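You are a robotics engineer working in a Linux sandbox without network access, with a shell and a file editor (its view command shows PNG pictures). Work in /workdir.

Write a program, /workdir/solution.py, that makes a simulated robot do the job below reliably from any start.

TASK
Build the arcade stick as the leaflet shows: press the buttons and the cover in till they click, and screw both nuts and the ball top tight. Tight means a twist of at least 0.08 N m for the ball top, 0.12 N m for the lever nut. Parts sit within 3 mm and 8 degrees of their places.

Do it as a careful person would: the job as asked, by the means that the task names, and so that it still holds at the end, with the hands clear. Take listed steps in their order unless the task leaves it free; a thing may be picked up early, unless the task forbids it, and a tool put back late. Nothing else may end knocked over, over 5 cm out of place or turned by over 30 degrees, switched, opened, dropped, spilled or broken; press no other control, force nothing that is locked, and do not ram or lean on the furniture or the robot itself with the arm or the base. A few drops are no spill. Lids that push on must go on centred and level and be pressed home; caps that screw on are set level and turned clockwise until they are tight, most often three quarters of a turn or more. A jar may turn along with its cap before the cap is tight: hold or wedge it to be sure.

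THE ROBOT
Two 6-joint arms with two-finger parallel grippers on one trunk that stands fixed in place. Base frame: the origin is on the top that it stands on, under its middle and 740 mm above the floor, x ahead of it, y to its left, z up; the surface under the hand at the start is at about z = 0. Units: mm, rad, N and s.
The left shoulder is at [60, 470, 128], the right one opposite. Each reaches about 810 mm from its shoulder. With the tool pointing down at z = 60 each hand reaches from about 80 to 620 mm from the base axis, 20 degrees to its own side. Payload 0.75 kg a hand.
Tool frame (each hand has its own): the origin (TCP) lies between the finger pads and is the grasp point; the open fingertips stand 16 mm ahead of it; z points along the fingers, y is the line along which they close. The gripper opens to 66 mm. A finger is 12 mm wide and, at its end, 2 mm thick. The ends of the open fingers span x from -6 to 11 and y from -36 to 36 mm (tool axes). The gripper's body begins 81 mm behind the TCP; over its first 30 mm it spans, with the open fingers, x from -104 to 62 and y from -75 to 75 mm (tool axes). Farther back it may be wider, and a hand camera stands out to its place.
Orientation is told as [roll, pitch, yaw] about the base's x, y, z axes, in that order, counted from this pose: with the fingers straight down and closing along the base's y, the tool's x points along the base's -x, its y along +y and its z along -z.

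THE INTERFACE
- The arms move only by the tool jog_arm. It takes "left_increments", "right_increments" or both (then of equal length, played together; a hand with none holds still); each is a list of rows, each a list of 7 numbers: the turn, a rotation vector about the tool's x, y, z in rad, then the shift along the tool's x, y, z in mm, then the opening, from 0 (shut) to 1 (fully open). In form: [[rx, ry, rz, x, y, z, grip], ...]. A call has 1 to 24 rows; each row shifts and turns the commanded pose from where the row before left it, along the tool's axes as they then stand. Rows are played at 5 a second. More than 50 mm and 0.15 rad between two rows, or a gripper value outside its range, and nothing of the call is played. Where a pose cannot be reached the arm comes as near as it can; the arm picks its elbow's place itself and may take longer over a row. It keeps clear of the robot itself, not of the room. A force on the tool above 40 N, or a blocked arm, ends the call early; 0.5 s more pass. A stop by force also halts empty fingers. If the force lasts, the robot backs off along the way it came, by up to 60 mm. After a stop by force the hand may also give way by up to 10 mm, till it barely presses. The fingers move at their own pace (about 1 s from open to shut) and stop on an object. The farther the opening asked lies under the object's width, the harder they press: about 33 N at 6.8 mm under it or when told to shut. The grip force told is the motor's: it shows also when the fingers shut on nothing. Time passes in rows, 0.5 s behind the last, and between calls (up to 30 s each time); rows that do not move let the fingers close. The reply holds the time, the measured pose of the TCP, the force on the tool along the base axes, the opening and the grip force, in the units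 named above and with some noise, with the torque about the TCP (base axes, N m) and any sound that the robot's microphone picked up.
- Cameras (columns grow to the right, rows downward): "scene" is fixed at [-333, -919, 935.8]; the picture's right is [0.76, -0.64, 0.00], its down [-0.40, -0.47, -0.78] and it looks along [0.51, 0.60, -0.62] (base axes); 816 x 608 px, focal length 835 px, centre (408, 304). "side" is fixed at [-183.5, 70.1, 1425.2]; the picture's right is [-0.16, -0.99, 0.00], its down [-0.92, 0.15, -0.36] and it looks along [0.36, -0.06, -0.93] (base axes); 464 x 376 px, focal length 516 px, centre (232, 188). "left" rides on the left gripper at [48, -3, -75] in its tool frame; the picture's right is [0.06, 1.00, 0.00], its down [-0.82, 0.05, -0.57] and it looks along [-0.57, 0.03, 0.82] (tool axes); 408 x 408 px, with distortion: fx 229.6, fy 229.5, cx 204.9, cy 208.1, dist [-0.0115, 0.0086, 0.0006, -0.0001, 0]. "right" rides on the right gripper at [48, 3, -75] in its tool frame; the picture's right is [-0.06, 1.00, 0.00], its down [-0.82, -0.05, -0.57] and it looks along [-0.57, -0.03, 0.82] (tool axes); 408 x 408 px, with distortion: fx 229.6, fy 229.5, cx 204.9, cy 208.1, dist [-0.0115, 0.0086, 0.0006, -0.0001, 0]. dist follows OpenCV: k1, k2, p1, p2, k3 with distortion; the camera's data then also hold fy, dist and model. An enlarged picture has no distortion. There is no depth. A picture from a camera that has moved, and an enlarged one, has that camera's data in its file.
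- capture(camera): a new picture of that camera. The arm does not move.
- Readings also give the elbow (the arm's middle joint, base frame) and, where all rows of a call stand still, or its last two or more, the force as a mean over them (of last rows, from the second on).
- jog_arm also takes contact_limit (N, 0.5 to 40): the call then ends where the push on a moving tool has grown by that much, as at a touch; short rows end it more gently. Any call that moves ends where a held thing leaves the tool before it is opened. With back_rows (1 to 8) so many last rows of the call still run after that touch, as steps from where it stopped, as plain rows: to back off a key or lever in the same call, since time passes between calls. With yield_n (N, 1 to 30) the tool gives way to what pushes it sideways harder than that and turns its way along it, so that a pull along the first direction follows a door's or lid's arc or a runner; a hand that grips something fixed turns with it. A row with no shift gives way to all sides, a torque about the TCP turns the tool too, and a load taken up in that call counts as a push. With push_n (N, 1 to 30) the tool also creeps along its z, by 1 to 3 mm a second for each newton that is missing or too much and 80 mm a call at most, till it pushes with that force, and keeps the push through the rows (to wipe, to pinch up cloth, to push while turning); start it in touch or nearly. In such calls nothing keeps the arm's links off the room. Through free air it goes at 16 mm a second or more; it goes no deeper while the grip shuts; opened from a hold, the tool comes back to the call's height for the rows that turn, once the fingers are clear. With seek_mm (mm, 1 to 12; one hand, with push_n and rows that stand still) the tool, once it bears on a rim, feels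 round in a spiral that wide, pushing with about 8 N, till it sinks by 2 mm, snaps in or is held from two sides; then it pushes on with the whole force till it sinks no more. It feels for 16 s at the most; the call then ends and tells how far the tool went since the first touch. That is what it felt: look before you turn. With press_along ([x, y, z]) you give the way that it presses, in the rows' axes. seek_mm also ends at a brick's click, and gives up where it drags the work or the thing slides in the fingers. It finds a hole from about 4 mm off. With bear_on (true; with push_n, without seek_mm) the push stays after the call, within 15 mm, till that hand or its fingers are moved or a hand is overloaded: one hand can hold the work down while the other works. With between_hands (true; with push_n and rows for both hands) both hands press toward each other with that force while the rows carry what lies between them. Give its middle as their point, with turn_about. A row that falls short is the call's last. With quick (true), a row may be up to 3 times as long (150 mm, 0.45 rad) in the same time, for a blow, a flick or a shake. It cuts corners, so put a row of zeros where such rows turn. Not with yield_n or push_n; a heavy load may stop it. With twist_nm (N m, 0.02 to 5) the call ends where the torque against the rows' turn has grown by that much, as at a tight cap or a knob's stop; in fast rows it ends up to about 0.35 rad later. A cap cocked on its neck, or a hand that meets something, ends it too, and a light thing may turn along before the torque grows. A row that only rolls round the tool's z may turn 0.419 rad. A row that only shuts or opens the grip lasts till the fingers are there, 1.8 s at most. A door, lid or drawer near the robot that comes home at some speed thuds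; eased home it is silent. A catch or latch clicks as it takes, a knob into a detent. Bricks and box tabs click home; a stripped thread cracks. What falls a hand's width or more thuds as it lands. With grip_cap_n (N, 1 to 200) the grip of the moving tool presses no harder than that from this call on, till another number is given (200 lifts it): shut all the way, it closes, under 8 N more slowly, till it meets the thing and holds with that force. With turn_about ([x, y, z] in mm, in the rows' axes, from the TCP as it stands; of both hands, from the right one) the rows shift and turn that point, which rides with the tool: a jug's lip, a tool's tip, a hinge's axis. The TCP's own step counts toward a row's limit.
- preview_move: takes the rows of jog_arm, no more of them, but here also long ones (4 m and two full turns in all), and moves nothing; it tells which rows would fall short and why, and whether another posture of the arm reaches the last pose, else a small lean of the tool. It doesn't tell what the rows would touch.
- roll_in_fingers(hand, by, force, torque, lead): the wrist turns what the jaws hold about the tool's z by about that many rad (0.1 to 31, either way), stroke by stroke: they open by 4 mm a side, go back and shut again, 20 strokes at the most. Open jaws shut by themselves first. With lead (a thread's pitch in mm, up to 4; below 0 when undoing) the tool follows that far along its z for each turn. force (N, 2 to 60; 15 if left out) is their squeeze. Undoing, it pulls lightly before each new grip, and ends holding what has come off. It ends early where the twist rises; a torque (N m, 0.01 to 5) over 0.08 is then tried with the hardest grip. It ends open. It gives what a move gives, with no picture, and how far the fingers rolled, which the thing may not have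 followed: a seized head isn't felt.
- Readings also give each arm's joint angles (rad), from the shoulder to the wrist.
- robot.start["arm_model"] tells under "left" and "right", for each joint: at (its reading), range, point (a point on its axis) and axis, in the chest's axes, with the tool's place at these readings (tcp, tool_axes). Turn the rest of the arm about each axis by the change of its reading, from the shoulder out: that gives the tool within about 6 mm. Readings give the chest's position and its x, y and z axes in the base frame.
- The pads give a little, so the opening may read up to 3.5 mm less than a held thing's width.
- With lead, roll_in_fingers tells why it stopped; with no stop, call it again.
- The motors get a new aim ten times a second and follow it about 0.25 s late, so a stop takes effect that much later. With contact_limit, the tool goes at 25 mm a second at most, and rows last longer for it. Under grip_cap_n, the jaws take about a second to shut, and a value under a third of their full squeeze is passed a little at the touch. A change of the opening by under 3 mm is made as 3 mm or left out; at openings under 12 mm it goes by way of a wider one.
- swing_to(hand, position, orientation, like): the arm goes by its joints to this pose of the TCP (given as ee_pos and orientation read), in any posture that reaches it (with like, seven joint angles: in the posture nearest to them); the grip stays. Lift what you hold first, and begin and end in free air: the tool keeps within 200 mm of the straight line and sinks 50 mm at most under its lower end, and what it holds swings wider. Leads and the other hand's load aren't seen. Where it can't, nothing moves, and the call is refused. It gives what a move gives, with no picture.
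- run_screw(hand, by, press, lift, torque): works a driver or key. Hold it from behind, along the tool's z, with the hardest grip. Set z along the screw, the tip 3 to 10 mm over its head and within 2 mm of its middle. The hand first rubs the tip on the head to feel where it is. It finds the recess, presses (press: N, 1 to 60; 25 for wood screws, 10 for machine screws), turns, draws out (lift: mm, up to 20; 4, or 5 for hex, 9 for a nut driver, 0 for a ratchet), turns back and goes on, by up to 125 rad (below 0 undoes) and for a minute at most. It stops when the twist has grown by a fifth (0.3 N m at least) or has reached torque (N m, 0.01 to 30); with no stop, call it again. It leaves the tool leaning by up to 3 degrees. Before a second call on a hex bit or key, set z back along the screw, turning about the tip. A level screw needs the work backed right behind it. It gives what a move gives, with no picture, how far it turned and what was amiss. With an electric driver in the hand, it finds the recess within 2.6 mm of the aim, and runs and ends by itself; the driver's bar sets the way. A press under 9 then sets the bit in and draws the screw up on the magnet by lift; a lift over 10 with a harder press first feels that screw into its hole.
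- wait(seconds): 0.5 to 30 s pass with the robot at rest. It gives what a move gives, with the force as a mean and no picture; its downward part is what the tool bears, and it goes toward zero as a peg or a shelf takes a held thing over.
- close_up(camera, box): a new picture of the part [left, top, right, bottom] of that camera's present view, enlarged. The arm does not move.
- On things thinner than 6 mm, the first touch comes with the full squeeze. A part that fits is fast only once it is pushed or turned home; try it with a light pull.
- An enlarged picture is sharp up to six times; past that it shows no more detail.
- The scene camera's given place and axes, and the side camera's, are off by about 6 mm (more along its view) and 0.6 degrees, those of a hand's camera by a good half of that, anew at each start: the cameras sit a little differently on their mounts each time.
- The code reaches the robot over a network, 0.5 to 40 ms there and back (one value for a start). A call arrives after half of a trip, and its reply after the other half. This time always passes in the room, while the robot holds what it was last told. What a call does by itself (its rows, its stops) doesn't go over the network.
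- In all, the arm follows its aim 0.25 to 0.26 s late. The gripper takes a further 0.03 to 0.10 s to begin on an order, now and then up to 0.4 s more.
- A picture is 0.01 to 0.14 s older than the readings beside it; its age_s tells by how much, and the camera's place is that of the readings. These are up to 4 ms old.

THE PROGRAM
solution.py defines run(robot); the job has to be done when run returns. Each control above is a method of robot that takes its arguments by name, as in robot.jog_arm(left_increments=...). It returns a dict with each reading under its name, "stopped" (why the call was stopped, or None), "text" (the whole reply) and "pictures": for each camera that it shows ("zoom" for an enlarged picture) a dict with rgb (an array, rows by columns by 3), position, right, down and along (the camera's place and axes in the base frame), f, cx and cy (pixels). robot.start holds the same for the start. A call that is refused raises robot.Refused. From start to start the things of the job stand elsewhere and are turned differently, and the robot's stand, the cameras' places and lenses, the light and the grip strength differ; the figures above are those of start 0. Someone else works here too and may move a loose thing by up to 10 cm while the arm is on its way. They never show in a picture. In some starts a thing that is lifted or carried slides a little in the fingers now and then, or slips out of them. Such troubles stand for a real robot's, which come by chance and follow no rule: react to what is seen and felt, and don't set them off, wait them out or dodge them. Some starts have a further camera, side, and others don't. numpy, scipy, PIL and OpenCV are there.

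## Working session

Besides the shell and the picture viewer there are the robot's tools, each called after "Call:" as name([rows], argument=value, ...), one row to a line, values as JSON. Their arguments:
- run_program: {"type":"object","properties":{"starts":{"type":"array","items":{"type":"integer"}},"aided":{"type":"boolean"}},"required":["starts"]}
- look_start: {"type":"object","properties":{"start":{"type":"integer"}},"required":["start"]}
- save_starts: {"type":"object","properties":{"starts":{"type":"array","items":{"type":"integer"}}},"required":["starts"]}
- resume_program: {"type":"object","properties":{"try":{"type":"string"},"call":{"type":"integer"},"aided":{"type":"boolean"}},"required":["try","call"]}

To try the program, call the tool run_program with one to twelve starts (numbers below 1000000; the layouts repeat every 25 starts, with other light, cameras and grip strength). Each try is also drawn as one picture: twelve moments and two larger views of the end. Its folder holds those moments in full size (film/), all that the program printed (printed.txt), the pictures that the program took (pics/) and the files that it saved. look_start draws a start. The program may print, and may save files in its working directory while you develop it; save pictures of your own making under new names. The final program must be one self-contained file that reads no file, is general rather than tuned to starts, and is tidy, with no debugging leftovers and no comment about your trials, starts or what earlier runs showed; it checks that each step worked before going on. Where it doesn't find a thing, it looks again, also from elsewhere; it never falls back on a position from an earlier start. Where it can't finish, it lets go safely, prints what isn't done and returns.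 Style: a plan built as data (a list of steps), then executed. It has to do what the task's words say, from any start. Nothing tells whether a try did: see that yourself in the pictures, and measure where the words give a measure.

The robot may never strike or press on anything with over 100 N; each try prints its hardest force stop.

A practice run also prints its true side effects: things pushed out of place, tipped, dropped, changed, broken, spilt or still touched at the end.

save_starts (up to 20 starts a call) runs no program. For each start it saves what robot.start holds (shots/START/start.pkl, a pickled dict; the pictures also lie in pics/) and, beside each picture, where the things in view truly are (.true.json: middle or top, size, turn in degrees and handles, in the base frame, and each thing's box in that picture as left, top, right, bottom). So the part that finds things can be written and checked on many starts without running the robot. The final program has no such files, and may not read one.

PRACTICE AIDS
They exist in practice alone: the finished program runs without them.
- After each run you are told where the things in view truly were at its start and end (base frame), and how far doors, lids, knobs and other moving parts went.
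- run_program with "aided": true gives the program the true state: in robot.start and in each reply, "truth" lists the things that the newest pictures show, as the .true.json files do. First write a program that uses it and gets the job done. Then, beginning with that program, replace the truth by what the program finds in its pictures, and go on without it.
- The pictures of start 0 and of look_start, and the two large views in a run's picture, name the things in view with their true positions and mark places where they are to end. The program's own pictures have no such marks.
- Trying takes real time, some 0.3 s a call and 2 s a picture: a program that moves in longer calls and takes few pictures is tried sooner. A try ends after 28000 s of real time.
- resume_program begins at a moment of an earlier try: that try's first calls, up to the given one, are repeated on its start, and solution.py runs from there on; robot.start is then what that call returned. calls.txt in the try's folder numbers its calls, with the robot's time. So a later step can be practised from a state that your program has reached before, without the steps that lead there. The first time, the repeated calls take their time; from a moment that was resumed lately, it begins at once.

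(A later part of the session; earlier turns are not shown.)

```bash
cd /workdir; cat src/g_skills.py
```

```text
# ---------------------------------------------------------------- finding loose parts

class Finder(Rig):
    """Finds parts that have been moved or have fallen."""

    def missing(self, kind):
        """How many parts of a kind are not accounted for."""
        things = self.room.loose + self.room.fitted + [hand.held for hand in self.hands if hand.held]
        return kind.count - sum(thing.kind is kind for thing in things)

    def nearest(self, place):
        hand = min(self.hands, key=lambda hand: length(place - hand.chain.shoulder))
        self.take_turn(hand)
        hand.jaws = 1.0
        return hand

    def viewpoints(self, hand, place):
        """Up to three postures that show a place closely, from directions as far apart as may be."""
        options = []
        for distance, pitches in ((220, (0, 25)), (280, (0, 20, 40))):
            for yaw, pitch in product(range(-160, 161, 20), pitches) if len(options) < 10 else ():
                joints = hand.reach(sight_pose(place, hand.chain.bearing(place) + yaw * DEG, pitch * DEG, distance, 27 * DEG))
                if joints is not None and length((hand.pose_at(joints)[:3, 3] - hand.chain.shoulder)[:2]) > 210:
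                    eye = (hand.pose_at(joints) @ hand.mount)[:3, 3]
                    if self.room.in_sight(eye, place) and self.gap(hand, [joints], FULL_OPENING) > 12:
                        options.append((unit(eye - place), joints))
        best = max(combinations(options, min(3, max(len(options), 2))), default=(),
                   key=lambda some: min(length(a[0] - b[0]) for a, b in combinations(some, 2)))
        return sorted((joints for _, joints in best), key=lambda joints: abs(joints[5] - hand.joints[5]))

    def examine(self, kind, place):
        """Looks closely for a part of a kind that lies anyhow near a place; tells whether it is there."""
        room, hand, views = self.room, self.nearest(place), []
        for joints in self.viewpoints(hand, place):
            self.travel(hand, joints)
            views.append(hand.look_at(place, 1.5 * kind.form.extent + 22))
        there = [thing for thing in room.loose if thing.shades(place)]
        room.loose = [thing for thing in room.loose if thing not in there]
        forms = (LARGE, BALL.form) if kind in (RED, BALL) else (kind.form,)
        fits = [(*locate(views, form, place, room.obstacles()), form) for form in forms if views]
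        _, score, found, form = max(fits, key=lambda fit: fit[1], default=(0, 0, None, None))
        note("examined", kind.name, place, score, *(() if found is None else (found[:3, 3], tilt_of(found) / DEG, room.depth_of(form, found))), True)
        if score < 0.54 or room.depth_of(form, found) > 8:
            room.loose += [thing for thing in there if thing.kind is not kind]
            return False
        thing = Thing(room.kind_at(views, form, found), found, 1.0, 2.0, standing=False, sure=form is not BALL.form, examined=True)
        if (form is BALL.form or tilt_of(found) < 3.5 * DEG) and abs(thing.place[2] - room.floor(thing.place)) < 5:
            thing.pose, thing.standing = level(*thing.place[:2], room.floor(thing.place), yaw_of(found)), True
        return room.enter(thing) and thing.kind is kind

    def follow_up(self, views, kind, near, tried):
        """Examines the places where pictures show what may be a part of a kind; tells whether one was there."""
        room = self.room
        known = room.parts(kind)
        for view in views:
            room.add(view, detect(view, KINDS, square(near, 170 if len(views) == 1 else 900)))
        new = [thing for thing in room.parts(kind) if not any(other.shades(thing.middle) for other in known)]
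        room.loose = [thing for thing in room.loose if thing not in new]
        leads = [thing.middle for thing in new] + room.leads(views, kind)
        note("leads", len(new), np.round(leads[:6]).tolist())
        untried = (place for place in leads if all(length(place - other) > 15 for other in tried))
        for place in islice(untried, len(new) + 2 + len(views) // 3):
            tried.append(place)
            if self.examine(kind, place):
                return True
        return False

    def look_round(self, place, kind):
        """Looks at the surroundings of a place from several sides, till one more part of a kind shows."""
        tried = []
        for side, radius in ((0, 160), (120, 300), (-120, 300)):
            hand = self.nearest(place)
            yaw = hand.chain.bearing(place) + side * DEG
            self.travel(hand, hand.reach_near(sight_pose(place, yaw, 0, 320, 16 * DEG)))
            if self.follow_up([hand.look_at(place, radius)], kind, place, tried):
                return
        self.examine(kind, place + UP * kind.form.middle[2])

    def search(self, kind):
        """Looks all over the bench for a kind of which the map holds no part."""
        for thing in self.room.surplus():
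            if not self.room.parts(kind):
                self.examine(kind, thing.middle)
        for aside in (35, -35):
            if not self.room.parts(kind):
                self.follow_up(self.overview(aside), kind, self.room.case[:3, 3], [])
        if not self.room.parts(kind):
            raise Defeat(f"no {kind.name} is to be seen")


# ---------------------------------------------------------------- picking parts up and putting them down

STANDOFF = 70.0
AHEAD_BOX, HELD_BOX = [84, 10, 324, 250], [84, 28, 324, 268]
# Pitch and sway of the fingers on a part, the least first.
LEANS = np.array([(0, 0), (12, 0), (-12, 0), (0, 8), (0, -8), (22, 0), (-22, 0), (14, 8), (14, -8), (-14, 8), (-14, -8),
                  (32, 0), (-30, 0), (0, 15), (0, -15), (40, 0), (-40, 0)]) * DEG
LEAN_COST = np.array([1, 2.2]) / (4 * DEG)


@dataclass
class Grasp:
    hand: Hand
    thing: Thing
    grip: Grip
    on_part: np.ndarray     # the tool's pose in the part's frame
    opening: float = 0.0
    cost: float = np.inf
    postures: tuple = ()    # at the standoff and at the part

    @property
    def tool(self):
        return self.thing.pose @ self.on_part


def shortfall(gap):
    return np.inf if gap < 0.5 else 12 / gap + max(0.0, 6 - gap)


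def cheapest(entries):
    return min(entries, key=lambda entry: entry[0], default=(np.inf, None))


def lean_of(tool):
    return np.pi - tilt_of(tool)


def loose_sigma(form, lean):
    lean = 1e-4 if form is BALL.form else lean
    return 4, 4, 4, lean, lean, 3 * DEG if form.symmetry else 1e-4


def holds_on(form, pitch, sway):
    """Grips and poses of the tool on a part, from its top and from its other sides."""
    for grip, side in [(form.grip, 0)] + [(form.rescue, side * DEG) for side in (90, -90, 180)]:
        if not sway or (form.symmetry and abs(np.sin(sway)) * grip.width < 7.2):
            yield from ((grip, grip.tool(yaw, pitch, sway, side)) for yaw in grip.yaws)


def fingers_clear(form, on_part, width):
    return distance_to(form.solids, carry(on_part, gripper_skin(width)[:, :3])).min() > 0.8


class Handler(Finder):
    """Takes loose parts and sets them down."""

    def __init__(self, robot):
        super().__init__(robot)
        self.failed = []    # poses of the tool in which it got no hold

    def grasp(self, hand, thing, grip, on_part):
        """A way to take a part where it is, with what speaks against it."""
        grasp, floor = Grasp(hand, thing, grip, on_part), self.room.floor(thing.middle)
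        for lift in (0, 1.5, 3):
            grasp.on_part = inverse(thing.pose) @ raised(thing.pose @ on_part, lift)
            if (carry(grasp.tool, gripper_skin(grip.width + 7)[:, :3])[:, 2].min() > floor + 0.8
                    and fingers_clear(thing.kind.form, grasp.on_part, grip.width + 7)):
                break
        else:
            return grasp
        joints = hand.reach(grasp.tool)
        before = None if joints is None else hand.reach(grasp.tool @ shift(0, 0, -STANDOFF), joints)
        if before is None or abs(joints[5]) > 2.7:
            return grasp
        postures = [joints + t * (before - joints) for t in (0, 0.15, 0.3, 0.6, 1)]
        closing = 2 + min(self.gap(hand, [joints], grip.width + spare, apart_from=thing) for spare in (0, 6))
        for extra, spare in ((0, 12), (3, 7)):
            if grasp.cost > extra and closing > 2.5:
                opening = min(grip.width + spare, FULL_OPENING)
                cost = extra + shortfall(min(closing, self.gap(hand, postures, opening, apart_from=thing)))
                grasp.cost, grasp.opening = min((grasp.cost, grasp.opening), (cost, opening))
        grasp.cost += 8 * sum(length((grasp.tool - other)[:3, 3]) < 12 and abs(grasp.tool[:3, 1] @ other[:3, 1]) > 0.9
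                              for other in self.failed)
        grasp.cost += 0.4 * abs(joints[5]) + lift / 2
        grasp.postures = before, joints
        return grasp

    def grasps(self, hand, thing, lean=(0.0, 0.0)):
        """The few best ways for a hand to take a part with its fingers at a pitch and a sway."""
        found, distance = [], length((thing.middle - hand.chain.shoulder)[:2])
        for grip, on_part in holds_on(thing.kind.form, *lean):
            slant = lean_of(thing.pose @ on_part)
            if slant < 48 * DEG and distance < 620 + 200 * np.sin(slant):
                found.append(self.grasp(hand, thing, grip, on_part))
                found[-1].cost += max(np.abs(lean) @ LEAN_COST, 0.6 * slant * LEAN_COST[0])
        return sorted((grasp for grasp in found if grasp.cost < np.inf), key=lambda grasp: grasp.cost)[:4]

    def placing(self, hand, width, in_hand, seat, turns, heights, roll=0.0):
        """The best turn of a part on a seat, as a cost and the part's pose.

        in_hand is the part's pose in the tool's frame; the fingers have to be free at the two heights
        over the seat, and on the way through a clockwise roll.
        """
        found = []
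        inward = unit((self.room.case[:3, 3] - seat[:3, 3]) * (1, 1, 0))
        for yaw in turns:
            placed = seat @ level(0, 0, 0, yaw)
            tools = [raised(placed, height) @ inverse(in_hand) for height in heights]
            tools += [raised(placed @ level(0, 0, 0, -t * roll), heights[0]) @ inverse(in_hand)
                      for t in np.linspace(0, 1, int(roll / 0.4) + 1)[1:]]
            postures = [hand.reach(tools[0])]
            while postures[-1] is not None and len(postures) < len(tools):
                postures.append(hand.reach(tools[len(postures)], postures[-1]))
            if postures[-1] is not None and max(abs(joints[5]) for joints in postures) < 2.85:
                cost = shortfall(clearance(self.room.obstacles(), *hand.skin(postures, width + 6)) + 2)
                cost += 1.5 * (1 - tools[0][:3, 0] @ inward) + 0.2 * (abs(postures[0][5]) + abs(postures[0][5] - hand.joints[5]))
                found.append((cost, placed))
        return cheapest(found)

    def measure(self, hand, view, thing):
        """Renews the pose of a part that a hand is about to take; tells whether the picture bears it out."""
        form, prior = thing.kind.form, inverse(view.pose) @ thing.pose
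        covers = () if thing.standing and not thing.examined else in_frame(view.pose, self.obstacles(hand, thing))
        lean, span, doubt = (0.4 * DEG, 3, (5, 5, 1.2)) if thing.standing else (2 * DEG, 7, (3, 3, 3))
        fit = search_form(view, form, prior, loose_sigma(form, lean), (span, span), covers)
        note("  raw", twist_of(inverse(prior) @ fit.seen) / [1, 1, 1, DEG, DEG, DEG], fit.matched, fit.tried)
        seen = view.pose @ weigh(form, fit.seen, prior, doubt)
        thing.pose = level(*seen[:3, 3], yaw_of(seen)) if thing.standing else seen
        return edge_score(view, showing_edges(view, form, fit.seen, covers), fit.seen) > 0.4

    def sight_again(self, view, thing):
        """Renews the map round a standing part from a close look; tells whether the part is still there."""
        room, area = self.room, square(thing.place, 60 + thing.kind.form.radius)
        room.trays = [tray.fitted([view]) for tray in room.trays]
        room.loose.remove(thing)
        room.add(view, detect(view, [thing.kind], area, 0.5) + detect(view, [kind for kind in KINDS if kind is not thing.kind], area))
        for found in room.parts(thing.kind):
            if length(found.place - thing.place) < 14:
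                period = thing.kind.form.symmetry
                thing.pose = level(*found.place, yaw_of(thing.pose) + (period and wrap(yaw_of(found.pose) - yaw_of(thing.pose), period)))
                room.loose[room.loose.index(found)] = thing
                return True
        return False

    def pick(self, grasp):
        hand, thing = grasp.hand, grasp.thing
        self.take_turn(hand)
        hand.jaws = 1.0
        self.travel(hand, grasp.postures[0])
        view = hand.look(AHEAD_BOX)
        if not thing.examined and not self.sight_again(view, thing):
            raise Trouble(f"the {thing.kind.name} is no longer where it was")
        if self.grasp(hand, thing, grasp.grip, grasp.on_part).cost > grasp.cost + 6:
            raise Trouble(f"something is in the way of the {thing.kind.name}")
        self.measure(hand, view, thing)
        self.room.loose.remove(thing)
        self.close_in(grasp)
        self.feel(hand, (0.8, 3.0, 0.8) if thing.standing else (2.0, 3.0, 2.0))
        hand.rise(45)

    def close_in(self, grasp):
        """Goes from the standoff to a part, measuring it once more on the way, and shuts the fingers on it."""
        hand, thing = grasp.hand, grasp.thing
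        hand.jaws = grasp.opening / FULL_OPENING
        hand.go(hand.line(grasp.tool @ shift(0, 0, -26), 14))
        if not self.measure(hand, hand.look(AHEAD_BOX), thing):
            raise Trouble(f"the {thing.kind.name} has moved")
        self.failed.append(grasp.tool)
        hand.settle(grasp.tool, 1.4, 7.0, (1, 1, 0.8))
        if length(hand.miss(grasp.tool)) > 3.5:
            raise Trouble(f"the fingers do not get round the {thing.kind.name}")
        hand.set_opening(0, grip_cap_n=200)
        note("width", hand.width, hand.miss(grasp.tool), hand.reading("force"))
        if not hand.holds(grasp.grip):
            raise Trouble(f"the {thing.kind.name} is not squarely between the fingers")
        hand.held = Thing(thing.kind, grasp.grip.squared(inverse(hand.pose) @ thing.pose), grip=grasp.grip, sure=thing.sure)
        self.failed.pop()

    def feel(self, hand, doubt):
        """Measures how the part sits in the fingers; gives the angle by which it has turned there.

        doubt is how far it may have shifted, along the tool's axes.
        """
        def search(angles, pitch):
            starts = [prior @ held.pads @ twist((0, 0, 0, 0, angle * DEG, 0)) @ inverse(held.pads) for angle in angles]
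            return max((search_form(view, form, start, held.play(pitch), (0, 10)) for start in starts), key=lambda fit: fit.share)

        held, view = hand.held, hand.look(HELD_BOX)
        form, prior = held.kind.form, inverse(hand.mount) @ held.pose
        fit = search([0], 0.1 * DEG)
        stages = ((0, 8, -8, 17, -17), 1.0, 1.03 if form.large else 1.15), (np.r_[26:90:9, -26:-90:-9], 0.62, 1.25)
        for angles, enough, gain in stages:
            if form is not BALL.form and fit.share < enough:
                tipped = search(angles, 4 * DEG)
                note("  tipped ", twist_of(inverse(prior) @ tipped.seen) / [1, 1, 1, DEG, DEG, DEG], tipped.matched, tipped.tried)
                fit = tipped if tipped.share > gain * fit.share else fit
        note("  in hand", twist_of(inverse(prior) @ fit.seen) / [1, 1, 1, DEG, DEG, DEG], fit.matched, fit.tried, "w", hand.width)
        turned = turn_of(inverse(prior) @ fit.seen)
        prior = swung(prior, turned, held.pads[:3, 3])
        slid = abs(np.cross(unit(prior[:3, 3]), fit.seen[:3, 3])[0])
        held.pose = hand.mount @ weigh(form, fit.seen, prior, np.add(doubt, (slid, 0, 1.5 * slid)), inverse(hand.mount))
        note("held", held.place)
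        return length(turned)

    def let_go(self, hand, distance):
        """Opens the fingers a little and draws them back."""
        opening = hand.held.grip.width + 7 if hand.held else max(hand.width + 8, 30)
        hand.held = None
        hand.set_opening(opening)
        hand.go(hand.line(hand.pose @ shift(0, 0, -distance), 9))

    def free_spots(self, radius, near):
        """Flat, empty places on the bench, those nearest to a place first; the left tray, with its peg, has none."""
        circle = np.vstack([spots(2 * radius * k / 4, 0) for k in range(1, 5)] + [ring(2 * radius, 0).rim(0, 6)[:, :3]])
        grid = np.array([(x, y, 0.0) for x in range(100, 601, 20) for y in range(-520, 521, 20)])
        for spot in grid[np.argsort(length(grid - near))]:
            spot = spot + UP * self.room.floor(spot)
            if (spot[1] < 0 or spot[2] == 0) and clearance(self.room.obstacles(), circle + spot + UP * 1.0, 0.0) > 2:
                yield level(*spot)

    def resting_place(self, hand, taker, in_hand, radius):
        """A pose in which a hand can set its part down, and the taker, or else that hand itself, can take it from above."""
        near = np.array([330.0, 60 * (hand.sign + taker.sign) + 100 * (hand is taker) * hand.sign, 0])
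        for spot in islice(self.free_spots(radius + 22, near), 200 if hand is taker else 60):
            cost, placed = self.placing(hand, hand.held.grip.width, in_hand, spot, np.arange(0, 360, 30) * DEG, (0, 40))
            if cost < 10 and any(grasp.cost < 6 for grasp in self.grasps(taker, Thing(hand.held.kind, placed))):
                return placed
        if hand is taker:
            raise Trouble(f"there is no room to set the {hand.held.kind.name} down")
        return self.resting_place(hand, hand, in_hand, radius)

    def put_down(self, hand, taker):
        """Sets the held part down for a hand to take; one that is not held from its top is laid down as it comes, and examined."""
        held = hand.held
        form, upright = held.kind.form, held.sure and held.from_top
        lying = np.eye(4) if upright else pose(DOWN, (0, 0, 0)) @ inverse(held.pads)
        lying = raised(lying, -carry(lying, form.skin)[:, 2].min() * (not upright))
        in_hand = held.pose @ inverse(lying)
        placed = self.resting_place(hand, taker, in_hand, form.radius if upright else form.extent)
        self.travel(hand, hand.reach(raised(placed, 40) @ inverse(in_hand)))
        self.feel(hand, (0.5, 0.5, 0.5))
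        hand.follow(hand.line(raised(placed @ lying, -2) @ inverse(held.pose), 7))
        thing = Thing(held.kind, hand.pose @ held.pose)
        self.let_go(hand, 45)
        if upright:
            self.room.loose.append(Thing(held.kind, level(*thing.place[:2], placed[2, 3], yaw_of(placed)), sharpness=1.0))
        elif not self.examine(held.kind, thing.middle):
            raise Trouble(f"the {held.kind.name} has not stayed where it was put")


# ---------------------------------------------------------------- turning parts over between the hands

MEETING_PLACES = [(290, 0, 220), (230, 0, 250), (260, 90, 240), (260, -90, 240)]
# How the other hand is turned to look at a held ball: round the fingers that hold it, and away from them.
BALL_LOOKS = np.array([(180, 120), (0, 115), (180, 62)]) * DEG


class Juggler(Handler):
    """Turns a part the right way up by passing it from hand to hand."""

    def meet(self, giver, relative):
        """Postures of both arms in mid-air, with a cost, in which the other tool has this pose in the giver's frame."""
        taker, found = self.other(giver), []
        angle = tilt_of(relative)
        normal = unit(np.cross(UP, relative[:3, 2]) + (0, 1e-3, 0))
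        own = pose(np.c_[UP, normal, np.cross(UP, normal)], giver.held.middle)
        for place, heading, share in product(MEETING_PLACES, np.arange(0, 360, 30) * DEG, (0.35, 0.5, 0.65, 0.8)):
            way = turn(UP * heading) @ (1, 0, 0)
            pointing, across = np.sin(share * angle) * way - np.cos(share * angle) * UP, np.cross(UP, way)
            tool = pose(np.c_[pointing, across, np.cross(pointing, across)], place) @ inverse(own)
            mine = giver.reach_tilted(tool) if way[1] * giver.sign < 0.1 else None
            others = None if mine is None else taker.reach_tilted(tool @ relative)
            before = None if others is None else taker.reach(tool @ relative @ shift(0, 0, -STANDOFF), others)
            if before is not None:
                strain = sum(abs(joints[3]) + 1 / joints[4] + 0.3 * abs(joints[5]) for joints in (mine, others))
                found.append((strain + 2 * (1 - share) * angle, tool, mine, before))
        for cost, tool, mine, before in sorted(found, key=lambda entry: entry[0]):
            after = giver.reach(tool @ shift(0, 0, -STANDOFF), mine)
            if after is not None and clearance(giver.bodies(mine), *taker.skin([before], FULL_OPENING)) > 15:
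                skins = giver.skin([mine, after], FULL_OPENING), taker.skin([before], FULL_OPENING)
                if all(clearance(self.room.obstacles(), points, margins + 45) > 0 for points, margins in skins):
                    return cost, (mine, before)
        return np.inf, None

    def takes(self, taker, held):
        """Ways to take a part out of the other hand, from nearer its top; the best first."""
        found, fingers = [], [(inverse(held.pose), gripper_solids(held.grip.width - 2))]
        for pitch in np.array([0, 22, -22, 40, -40]) * DEG:
            for grip, on_part in holds_on(held.kind.form, pitch, 0.0):
                opening = min(grip.width + 12, FULL_OPENING)
                if lean_of(on_part) < lean_of(held.pose) + 25 * DEG and fingers_clear(held.kind.form, on_part, opening):
                    skin = gripper_skin(opening)
                    gap = min(clearance(fingers, carry(on_part @ shift(0, 0, -back), skin[:, :3]), skin[:, 3]) for back in (0, 8, 20))
                    cost = shortfall(gap - 1) + 4 * lean_of(on_part) + 4 * max(0.0, tilt_of(held.pose @ on_part) - 100 * DEG)
                    found.append(Grasp(taker, held, grip, on_part, opening, cost + 10 * (grip is not held.kind.form.grip)))
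        return sorted((grasp for grasp in found if grasp.cost < np.inf), key=lambda grasp: grasp.cost)

    def present(self, giver, posture):
        """Holds the part out; gives it as a thing in the room."""
        self.park(self.other(giver))
        self.travel(giver, posture)
        giver.relax()
        return Thing(giver.held.kind, giver.pose @ giver.held.pose, standing=False, sure=giver.held.sure)

    def hand_over(self, giver):
        taker = self.other(giver)
        for grasp in self.takes(taker, giver.held)[:12]:
            cost, postures = self.meet(giver, grasp.tool)
            if postures:
                break
        else:
            return self.put_down(giver, giver)
        note("hand over", giver.side, grasp.cost, cost, lean_of(grasp.on_part) / DEG, tilt_of(grasp.tool) / DEG, *postures)
        grasp.thing = self.present(giver, postures[0])
        taker.jaws = 1.0
        try:
            self.travel(taker, taker.reach(grasp.tool @ shift(0, 0, -STANDOFF), postures[1]))
            self.measure(taker, taker.look(AHEAD_BOX), grasp.thing)
            self.close_in(grasp)
            self.busy = taker
        finally:
            self.let_go(self.other(self.busy), STANDOFF)
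            self.park(self.other(self.busy))
        self.feel(taker, (2.0, 3.0, 2.0))

    def hole_seen(self, holder, hand):
        """Looks at the held ball with a hand's camera; where its hole shows, the ball's pose is set by it."""
        held = holder.held
        thing = Thing(BALL, holder.pose @ held.pose, standing=False)
        view = hand.look_at(thing.middle, 28)
        hole = find_hole(view, inverse(view.pose) @ thing.pose) if hand is holder or self.measure(hand, view, thing) else None
        if hole is not None:
            held.pose, held.sure = swung(held.pose, turn_between(-UP, hole), BALL.form.middle), True
        return hole is not None

    def orient_ball(self, holder):
        """Finds out which way the hole of the held ball points.  Where it shows nowhere, it is under a finger."""
        held, other = holder.held, self.other(holder)
        if self.hole_seen(holder, holder) or held.sure:
            return
        for spin, slant in BALL_LOOKS:
            look = level(*held.middle, spin) @ twist((0, 0, 0, 0, -slant, 0)) @ shift(32, 0, -5)
            postures = None if held.sure else self.meet(holder, look)[1]
            if postures:
                self.present(holder, postures[0])
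                other.jaws = 1.0
                try:
                    self.travel(other, postures[1])
                    self.hole_seen(holder, other)
                finally:
                    self.park(other)
        if not held.sure:
            held.pose = swung(held.pose, turn_between(UP, held.pose[1, :3]), BALL.form.middle)
```

```bash
cd /workdir; cat src/h_fit.py src/i_job.py
```

```text
# ---------------------------------------------------------------- fitting parts to the case

RELAY_COST = 14.0
AIMS = [(0, 0), (0, 0), (1.3, 0), (-1.3, 0), (0, 1.1), (0, -1.1)]
TWIST_MARGIN = 0.12
THREAD_PITCH = 1.0


@dataclass
class Step:
    kind: Kind
    method: str             # lay, click or screw
    seat: np.ndarray        # on the case, or on the part named as the base
    entry: float            # how far over the seat the part first meets anything
    release: float = 0.0    # how far over the seat the fingers let go
    caught: float = 0.0     # from how far over the seat the part slides home by itself
    base: Kind = None
    twist: float = 0.0      # what a screwed part is tightened to
    stroke: float = 0.0     # how far the wrist may turn there


class Fitter(Juggler):
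    """Brings parts to their seats, fastens them and checks them."""

    def seat_of(self, step):
        bases = [thing.pose for thing in self.room.fitted if thing.kind is step.base]
        return bases[0] @ step.seat if bases else step.seat

    def seating(self, hand, step, in_hand):
        """The best turn of a part on its seat, as a cost and the part's pose on the case."""
        form, seat = step.kind.form, self.room.case @ self.seat_of(step)
        tips = carry(seat @ inverse(in_hand), UP * TIP)[2]
        if tips < CASE_HEIGHT - 8 and lean_of(in_hand) > 25 * DEG:     # the fingers would not fit into the pocket
            return np.inf, None
        cost, placed = self.placing(hand, form.grip.width, in_hand, seat, np.arange(0, 6.28, form.symmetry or 15 * DEG),
                                    (max(step.release, CASE_HEIGHT + 3 - tips), step.entry + 30), step.stroke)
        return cost, None if placed is None else inverse(self.room.case) @ placed

    def onward(self, step, grasp):
        """What it takes to get a part from a grasp to its seat."""
        held = Thing(step.kind, inverse(grasp.on_part), grip=grasp.grip)
        if held.from_top:
            return min(self.seating(grasp.hand, step, held.pose)[0], RELAY_COST)
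        return RELAY_COST + min([40] + [take.cost for take in self.takes(self.other(grasp.hand), held)])

    def choices(self, step):
        """Grasps of the parts for a step, the best first."""
        found, onward = [], {}
        for lean in LEANS:
            while found and found[0][0] < np.abs(lean) @ LEAN_COST + 2:
                yield found.pop(0)[1]
            for thing, hand in product(self.room.parts(step.kind), self.hands):
                for grasp in self.grasps(hand, thing, lean):
                    key = hand, *np.round(grasp.on_part[0 if step.kind.form.symmetry else 2:3, :3], 2).flat
                    if key not in onward:
                        onward[key] = self.onward(step, grasp)
                    found.append((grasp.cost + onward[key] + 20 * max(0.0, 0.2 - thing.merit), grasp))
            found.sort(key=lambda entry: entry[0])
        yield from (grasp for _, grasp in found)

    def take(self, step):
        """Picks up a part for a step."""
        self.search(step.kind)
        for grasp in islice(self.choices(step), 40):
            if grasp.hand.permits(grasp.postures):
                note("grasp", grasp.hand.side, grasp.thing.place, grasp.cost, grasp.opening, lean_of(grasp.on_part) / DEG, True)
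                return self.pick(grasp)
        thing = self.room.parts(step.kind)[0]
        self.examine(step.kind, thing.middle)
        raise Trouble(f"the fingers find no room round the {step.kind.name}")

    def fetch(self, step):
        """Leaves the busy hand holding the part of a step so that it can seat it."""
        form = step.kind.form
        upright = [inverse(form.grip.tool(yaw)) for yaw in form.grip.yaws[:2]]
        for _ in range(6):
            if self.busy.held is None:
                self.take(step)
            hand, held = self.busy, self.busy.held
            if step.kind is BALL:
                self.orient_ball(hand)
            if (held.sure or step.kind is BALL) and not held.from_top:
                self.hand_over(hand)
            elif held.sure and self.seating(hand, step, held.pose)[0] < RELAY_COST + 4:
                return
            else:
                costs = {taker: min(self.seating(taker, step, way)[0] for way in upright) for taker in self.hands}
                self.put_down(hand, hand if costs[hand] < RELAY_COST or not held.sure else min(costs, key=costs.get))
        raise Trouble(f"no hand gets a good hold of the {step.kind.name}")

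    def find_case(self, hand, view, seated=None):
        """The pose of the case as this hand's camera sees it; a part that is held, or just seated, hides some of it."""
        room = self.room
        covers = [] if seated is None else [(seated.pose, seated.kind.form.solids)]
        covers += [(inverse(room.case) @ hand.pose @ hand.held.pose, hand.held.kind.form.solids)] if hand.held else []
        into, sigma = inverse(view.pose) @ room.case, (4, 4, 2, 0.2 * DEG, 0.2 * DEG, 1 * DEG)
        fit = fit_case(view, into, sigma, CLOSE_SEARCH[2:], room.fitted, covers)
        if fit.share < 0.6 or length((fit.seen - into)[:3, 3]) > 2.5:
            starts = [fit.seen] + [into @ shift(*spot) for spot in spots(12, 0)[::2]]
            fit = max((fit_case(view, start, sigma, CLOSE_SEARCH, room.fitted, covers) for start in starts), key=lambda fit: fit.share)
        change = twist_of(inverse(into) @ fit.seen)
        note("  case", change[:3], change[3:] / DEG, fit.matched, fit.tried)
        if fit.share < (0.4 if length((fit.seen - into)[:3, 3]) < 5 else 0.55):
            raise CaseLost("the case is not where it was")
        room.place_case(view.pose @ fit.seen)
        return view.pose @ fit.seen

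    def hover(self, hand, step):
        """Brings the held part high over its seat; gives its pose there on the case."""
        placed = self.seating(hand, step, hand.held.pose)[1]
        if placed is None:
            raise Trouble(f"the {hand.side} hand cannot seat the {step.kind.name}")
        self.travel(hand, hand.reach(raised(self.room.case @ placed, step.entry + 30) @ inverse(hand.held.pose)))
        if self.feel(hand, (0.5, 0.5, 0.5)) > 12 * DEG:
            raise Trouble(f"the {step.kind.name} has turned in the fingers")
        return placed

    def line_up(self, hand, step, placed, aim):
        """Brings the held part just over its seat; gives the pose of the tool with the part seated."""
        case = self.find_case(hand, hand.look())
        for tolerance in (0.6, 0.7, 0.8, 1.0, 1.2):
            hand.go(hand.line(raised(case @ placed, step.entry + 3.5) @ inverse(hand.held.pose) @ shift(*aim, 0), 8))
            case = self.find_case(hand, hand.look())
            tool = case @ placed @ inverse(hand.held.pose) @ shift(*aim, 0)
            note("off", hand.miss(tool) - UP * step.entry)
            if length(hand.miss(tool)[:2]) < tolerance:
                break
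        return tool

    def sink(self, hand, step, tool):
        """Lowers the part into its seat; tells whether it went in."""
        for depth in np.linspace(step.entry, step.release, int((step.entry - step.release) / 9) + 2)[1:]:
            hand.follow(hand.line(raised(tool, depth - 1), 3))
            note("down", depth, hand.miss(tool), hand.reading("force"))
            if hand.miss(tool)[2] > depth + 2.5:
                return hand.miss(tool)[2] < step.caught
        return True

    def start_thread(self, hand, step, tool):
        """Turns the part on its thread under a light push; a pull tells whether the thread has taken."""
        hand.follow(hand.line(raised(tool, step.entry - 4), 2))
        note("touch", hand.miss(tool), hand.reading("force"))
        axis, path = shift(*(tool @ hand.held.pose)[:3, 3]), [hand.joints]
        for t in eased(step.stroke / 0.13):
            turned = axis @ level(0, 0, step.entry - 4, -t * step.stroke) @ inverse(axis) @ tool
            path.append(hand.joints_for(turned, path[-1]))
        hand.follow(path[1:])
        low = hand.pose
        note("turned", hand.miss(turned), hand.reading("force"))
        for pull in (2.0, 4.0, 7.0):
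            hand.follow(hand.line(raised(low, pull), 2))
            note("pulled", hand.miss(low), hand.reading("force"))
            if hand.reading("force")[2] < -8:
                hand.follow(hand.line(low, 2))
                return True
        return False

    def insert(self, hand, step):
        """Leaves the held part on its seat, or started on its thread; gives its pose on the case."""
        for aim in AIMS:
            placed = self.hover(hand, step)
            tool = self.line_up(hand, step, placed, aim)
            if (self.start_thread if step.method == "screw" else self.sink)(hand, step, tool):
                self.let_go(hand, step.entry - step.release + 30)
                return placed
            hand.follow(hand.line(raised(pose(hand.pose[:3, :3], tool[:3, 3]), step.entry + 8), 6))
        hand.held.sure = False
        raise Trouble(f"the {step.kind.name} does not go onto its seat")

    def stand_over(self, place):
        """Brings open fingers straight over a place; those of the busy hand, if it gets there."""
        for hand, spin in product((self.busy, self.other(self.busy)), (0, 30, -30, 60, -60, 120, -120, 180)):
            high, low = (hand.reach(tool_pose(place + UP * height, yaw_of(hand.pose) + spin * DEG)) for height in (45, 12))
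            if high is not None and low is not None and self.gap(hand, [high], FULL_OPENING) > 10:
                self.take_turn(hand)
                hand.jaws = 1.0
                self.travel(hand, high)
                return hand
        raise Trouble("no hand gets over the seat")

    def inspect(self, step, placed):
        """Looks at a seat; gives the pose on the case of the part that is there, or None."""
        form = step.kind.form
        hand = self.stand_over(carry(self.room.case @ placed, UP * max(form.height, -placed[2, 3])))
        case = self.find_case(hand, hand.look(), Thing(step.kind, placed))
        view = hand.look(AHEAD_BOX)
        into = inverse(view.pose) @ case
        covers = [(into @ place, solids) for place, solids in self.room.on_case()]
        covers += [(into, [CASE_BODY])] * (step.kind is not BOARD)
        heights = np.arange(0, (step.entry if step.method == "screw" else 0) + 1, 2.5)
        fit = max((search_form(view, form, into @ raised(placed, height), loose_sigma(form, 0.2 * DEG), (2, 2), covers)
                   for height in heights), key=lambda fit: fit.matched)
        note("seated", twist_of(inverse(into @ placed) @ fit.seen) / [1, 1, 1, DEG, DEG, DEG], fit.matched, fit.tried,
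             step.kind.has_colour(*colours_of(view, form, fit.seen)))
        doubt = (0.2, 0.2, 6) if step.method == "screw" else (2, 2, 0.3)
        return inverse(into) @ weigh(form, fit.seen, into @ placed, doubt) if fit.share > 0.5 else None

    def snapped(self):
        return any(hand.snaps for hand in self.hands)

    def press(self, hand, step, placed):
        """Presses on the part with shut fingers till it snaps in."""
        top = carry(self.room.case @ placed, UP * step.kind.form.height)
        tool = pose(hand.pose[:3, :3], top) @ shift(-PAD_MIDDLE, 0, -TIP)
        hand.set_opening(0)
        hand.settle(raised(tool, 9), 1.8)
        hand.follow(hand.line(raised(tool, -2), 3))
        for force in (9, 15, 21, 26, 31):
            if not self.snapped():
                hand.push(force - 6, force)
                note("push", force, hand.miss(tool), hand.reading("force"), hand.snaps)
        hand.go(hand.line(raised(tool, 25), 10))
        if not self.snapped():
            raise Trouble(f"the {step.kind.name} did not click")

    def screw(self, hand, step, placed):
        """Runs a started part down its thread and tightens it."""
        form, opening = step.kind.form, step.kind.form.grip.width + 8
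        # The wrist's axis stands a little off the thread's, which keeps the part away from the edge of the pads.
        middle = np.array([np.cos(step.stroke / 2), np.sin(step.stroke / 2), 0])
        on_part = tool_pose(UP * (TIP + 3.5), 0) @ shift(*middle * -5 * max(0.0, middle[0]))
        turned = self.seating(hand, step, inverse(on_part))[1]
        if turned is None:
            raise Trouble(f"the {hand.side} hand cannot turn the {step.kind.name}")
        hand.jaws = opening / FULL_OPENING
        over = step.entry + form.height
        self.travel(hand, hand.reach(raised(self.room.case @ turned @ on_part, over + 6)))
        tool = self.find_case(hand, hand.look(), Thing(step.kind, placed)) @ turned @ on_part
        left = (inverse(self.seat_of(step)) @ placed)[2, 3]
        hand.settle(raised(tool, over), 1.3)
        hand.settle(raised(tool, max(left, 0)), 1.3, 5.0, (1, 1, 0.5))
        hand.relax()
        wrist = hand.joints[5]
        while left > -5:
            goal = raised(tool, max(left, 0))
            note("left", left, hand.miss(goal), hand.reading("force"))
            if length(hand.miss(goal)[:2]) > 4:
                raise Trouble(f"the fingers have wandered off the {step.kind.name}")
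            angle = hand.strokes(step.stroke, goal[:3, 3])
            note("     ", angle, hand.miss(goal), hand.reading("force"), hand.reading("wrist_torque")[2], hand.width)
            if not hand.holds(form.grip):
                raise Trouble(f"the {step.kind.name} is not between the fingers")
            hand.wind_back(wrist, opening)
            if angle is None:
                tight = hand.tighten(step.twist + TWIST_MARGIN) and hand.holds(form.grip)
                hand.wind_back(hand.joints[5] if tight else wrist, opening)
                if tight:
                    hand.rise(over + 10, 7.0)
                    return
            left -= THREAD_PITCH * (angle or 1.0) / (2 * np.pi)
        raise Trouble(f"the {step.kind.name} does not get tight")


# ---------------------------------------------------------------- the job

ATTEMPTS = 10
SETBACKS = Trouble, ValueError, cv2.error   # the last two: a picture or a posture that leaves nothing to work on


class Job(Fitter):
    """Works through a plan, and gets over mishaps on the way."""

    def get_clear(self, hand):
        """Opens a hand that has nothing proper in its fingers, and lifts it off the work."""
        with suppress(*SETBACKS):
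            hand.set_opening(0 if hand.held else max(hand.width + 8, 30))
        if hand.empty():
            hand.held = None
        if self.gap(hand, [hand.joints], hand.width, hand.held) < 15 or hand.pose[2, 3] < 70:
            hand.rise(50)

    def recover(self, trouble, kind, seated):
        """Gets the hand clear, and finds again what is lost."""
        hand = self.busy
        place = hand.pose[:3, 3] * (1, 1, 0)
        with suppress(*SETBACKS):
            self.get_clear(hand)
        if isinstance(trouble, CaseLost):
            self.search_for_case(hand)
        if hand.held is None and self.missing(kind) > seated:
            self.look_round(place + UP * self.room.top(place), kind)

    def carry_out(self, step):
        placed, troubles = None, []
        for hand in self.hands:
            hand.snaps = 0
        for _ in range(ATTEMPTS):
            try:
                if placed is None:
                    self.fetch(step)
                    placed = self.insert(self.busy, step)
                found = self.inspect(step, placed)
                if found is None:
                    placed = None
                    raise Trouble(f"the {step.kind.name} is not on its seat")
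                if step.method != "lay":
                    (self.press if step.method == "click" else self.screw)(self.busy, step, found)
                self.room.fitted.append(Thing(step.kind, found if step.method == "lay" else placed))
                return
            except SETBACKS as trouble:
                print(f"Trying again: {trouble}")
                if self.busy.held and str(trouble) in troubles:
                    self.busy.held.sure = False     # it is then laid down and taken anew
                troubles.append(str(trouble))
                with suppress(*SETBACKS):
                    self.recover(trouble, step.kind, placed is not None)
        raise Defeat(f"the {step.kind.name} could not be fitted")

    def withdraw(self):
        """Sets down what is still held, and takes both hands away from the work."""
        for hand in self.busy, self.other(self.busy):
            with suppress(*SETBACKS):
                if hand.held is not None:
                    self.put_down(hand, hand)
            with suppress(*SETBACKS):
                self.park(hand)


def note(*words):
    pass


def seat(spot, z):
    return level(*spot, z)


LEVER_SPOT, BOARD_SPOT = (LEVER_POCKET.x, LEVER_POCKET.y), (BOARD_POCKET.x, BOARD_POCKET.y)
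PLAN = ([Step(BOARD, "lay", seat(BOARD_SPOT, -23.2), 23), Step(COVER, "click", seat(BOARD_SPOT, -7), 7, 3)]
        + [Step(WHITE, "click", seat(hole, -17), 17, 6) for hole in SMALL_HOLES]
        + [Step(kind, "click", seat(hole, -17), 17, 6)
           for kind, hole in zip((RED, RED, YELLOW, YELLOW, GREEN, GREEN, BLUE, BLUE), LARGE_HOLES)]
        + [Step(LEVER, "lay", seat(LEVER_SPOT, -27.2), 27.2)]
        + [Step(NUT, "screw", seat(stud, 2.2), 5, twist=0.12, stroke=4 * ROLL_STEP) for stud in STUDS]
        + [Step(kind, "lay", shift(0, 0, 29.3), 40, caught=27, base=LEVER) for kind in (SLEEVE, DISC)]
        + [Step(BALL, "screw", shift(0, 0, 61.3), 8, base=LEVER, twist=0.08, stroke=10 * ROLL_STEP)])


def run(robot):
    job = Job(robot)
    try:
        job.calibrate()
        job.survey()
        for step in PLAN:
            job.carry_out(step)
    except (*SETBACKS, Defeat) as reason:
        print(f"Stopped: {reason}")
    job.withdraw()
    left = [step.kind.name for step in PLAN[len(job.room.fitted):]]
    print(f"Not done: {', '.join(left)}" if left else "The arcade stick is built.")
```

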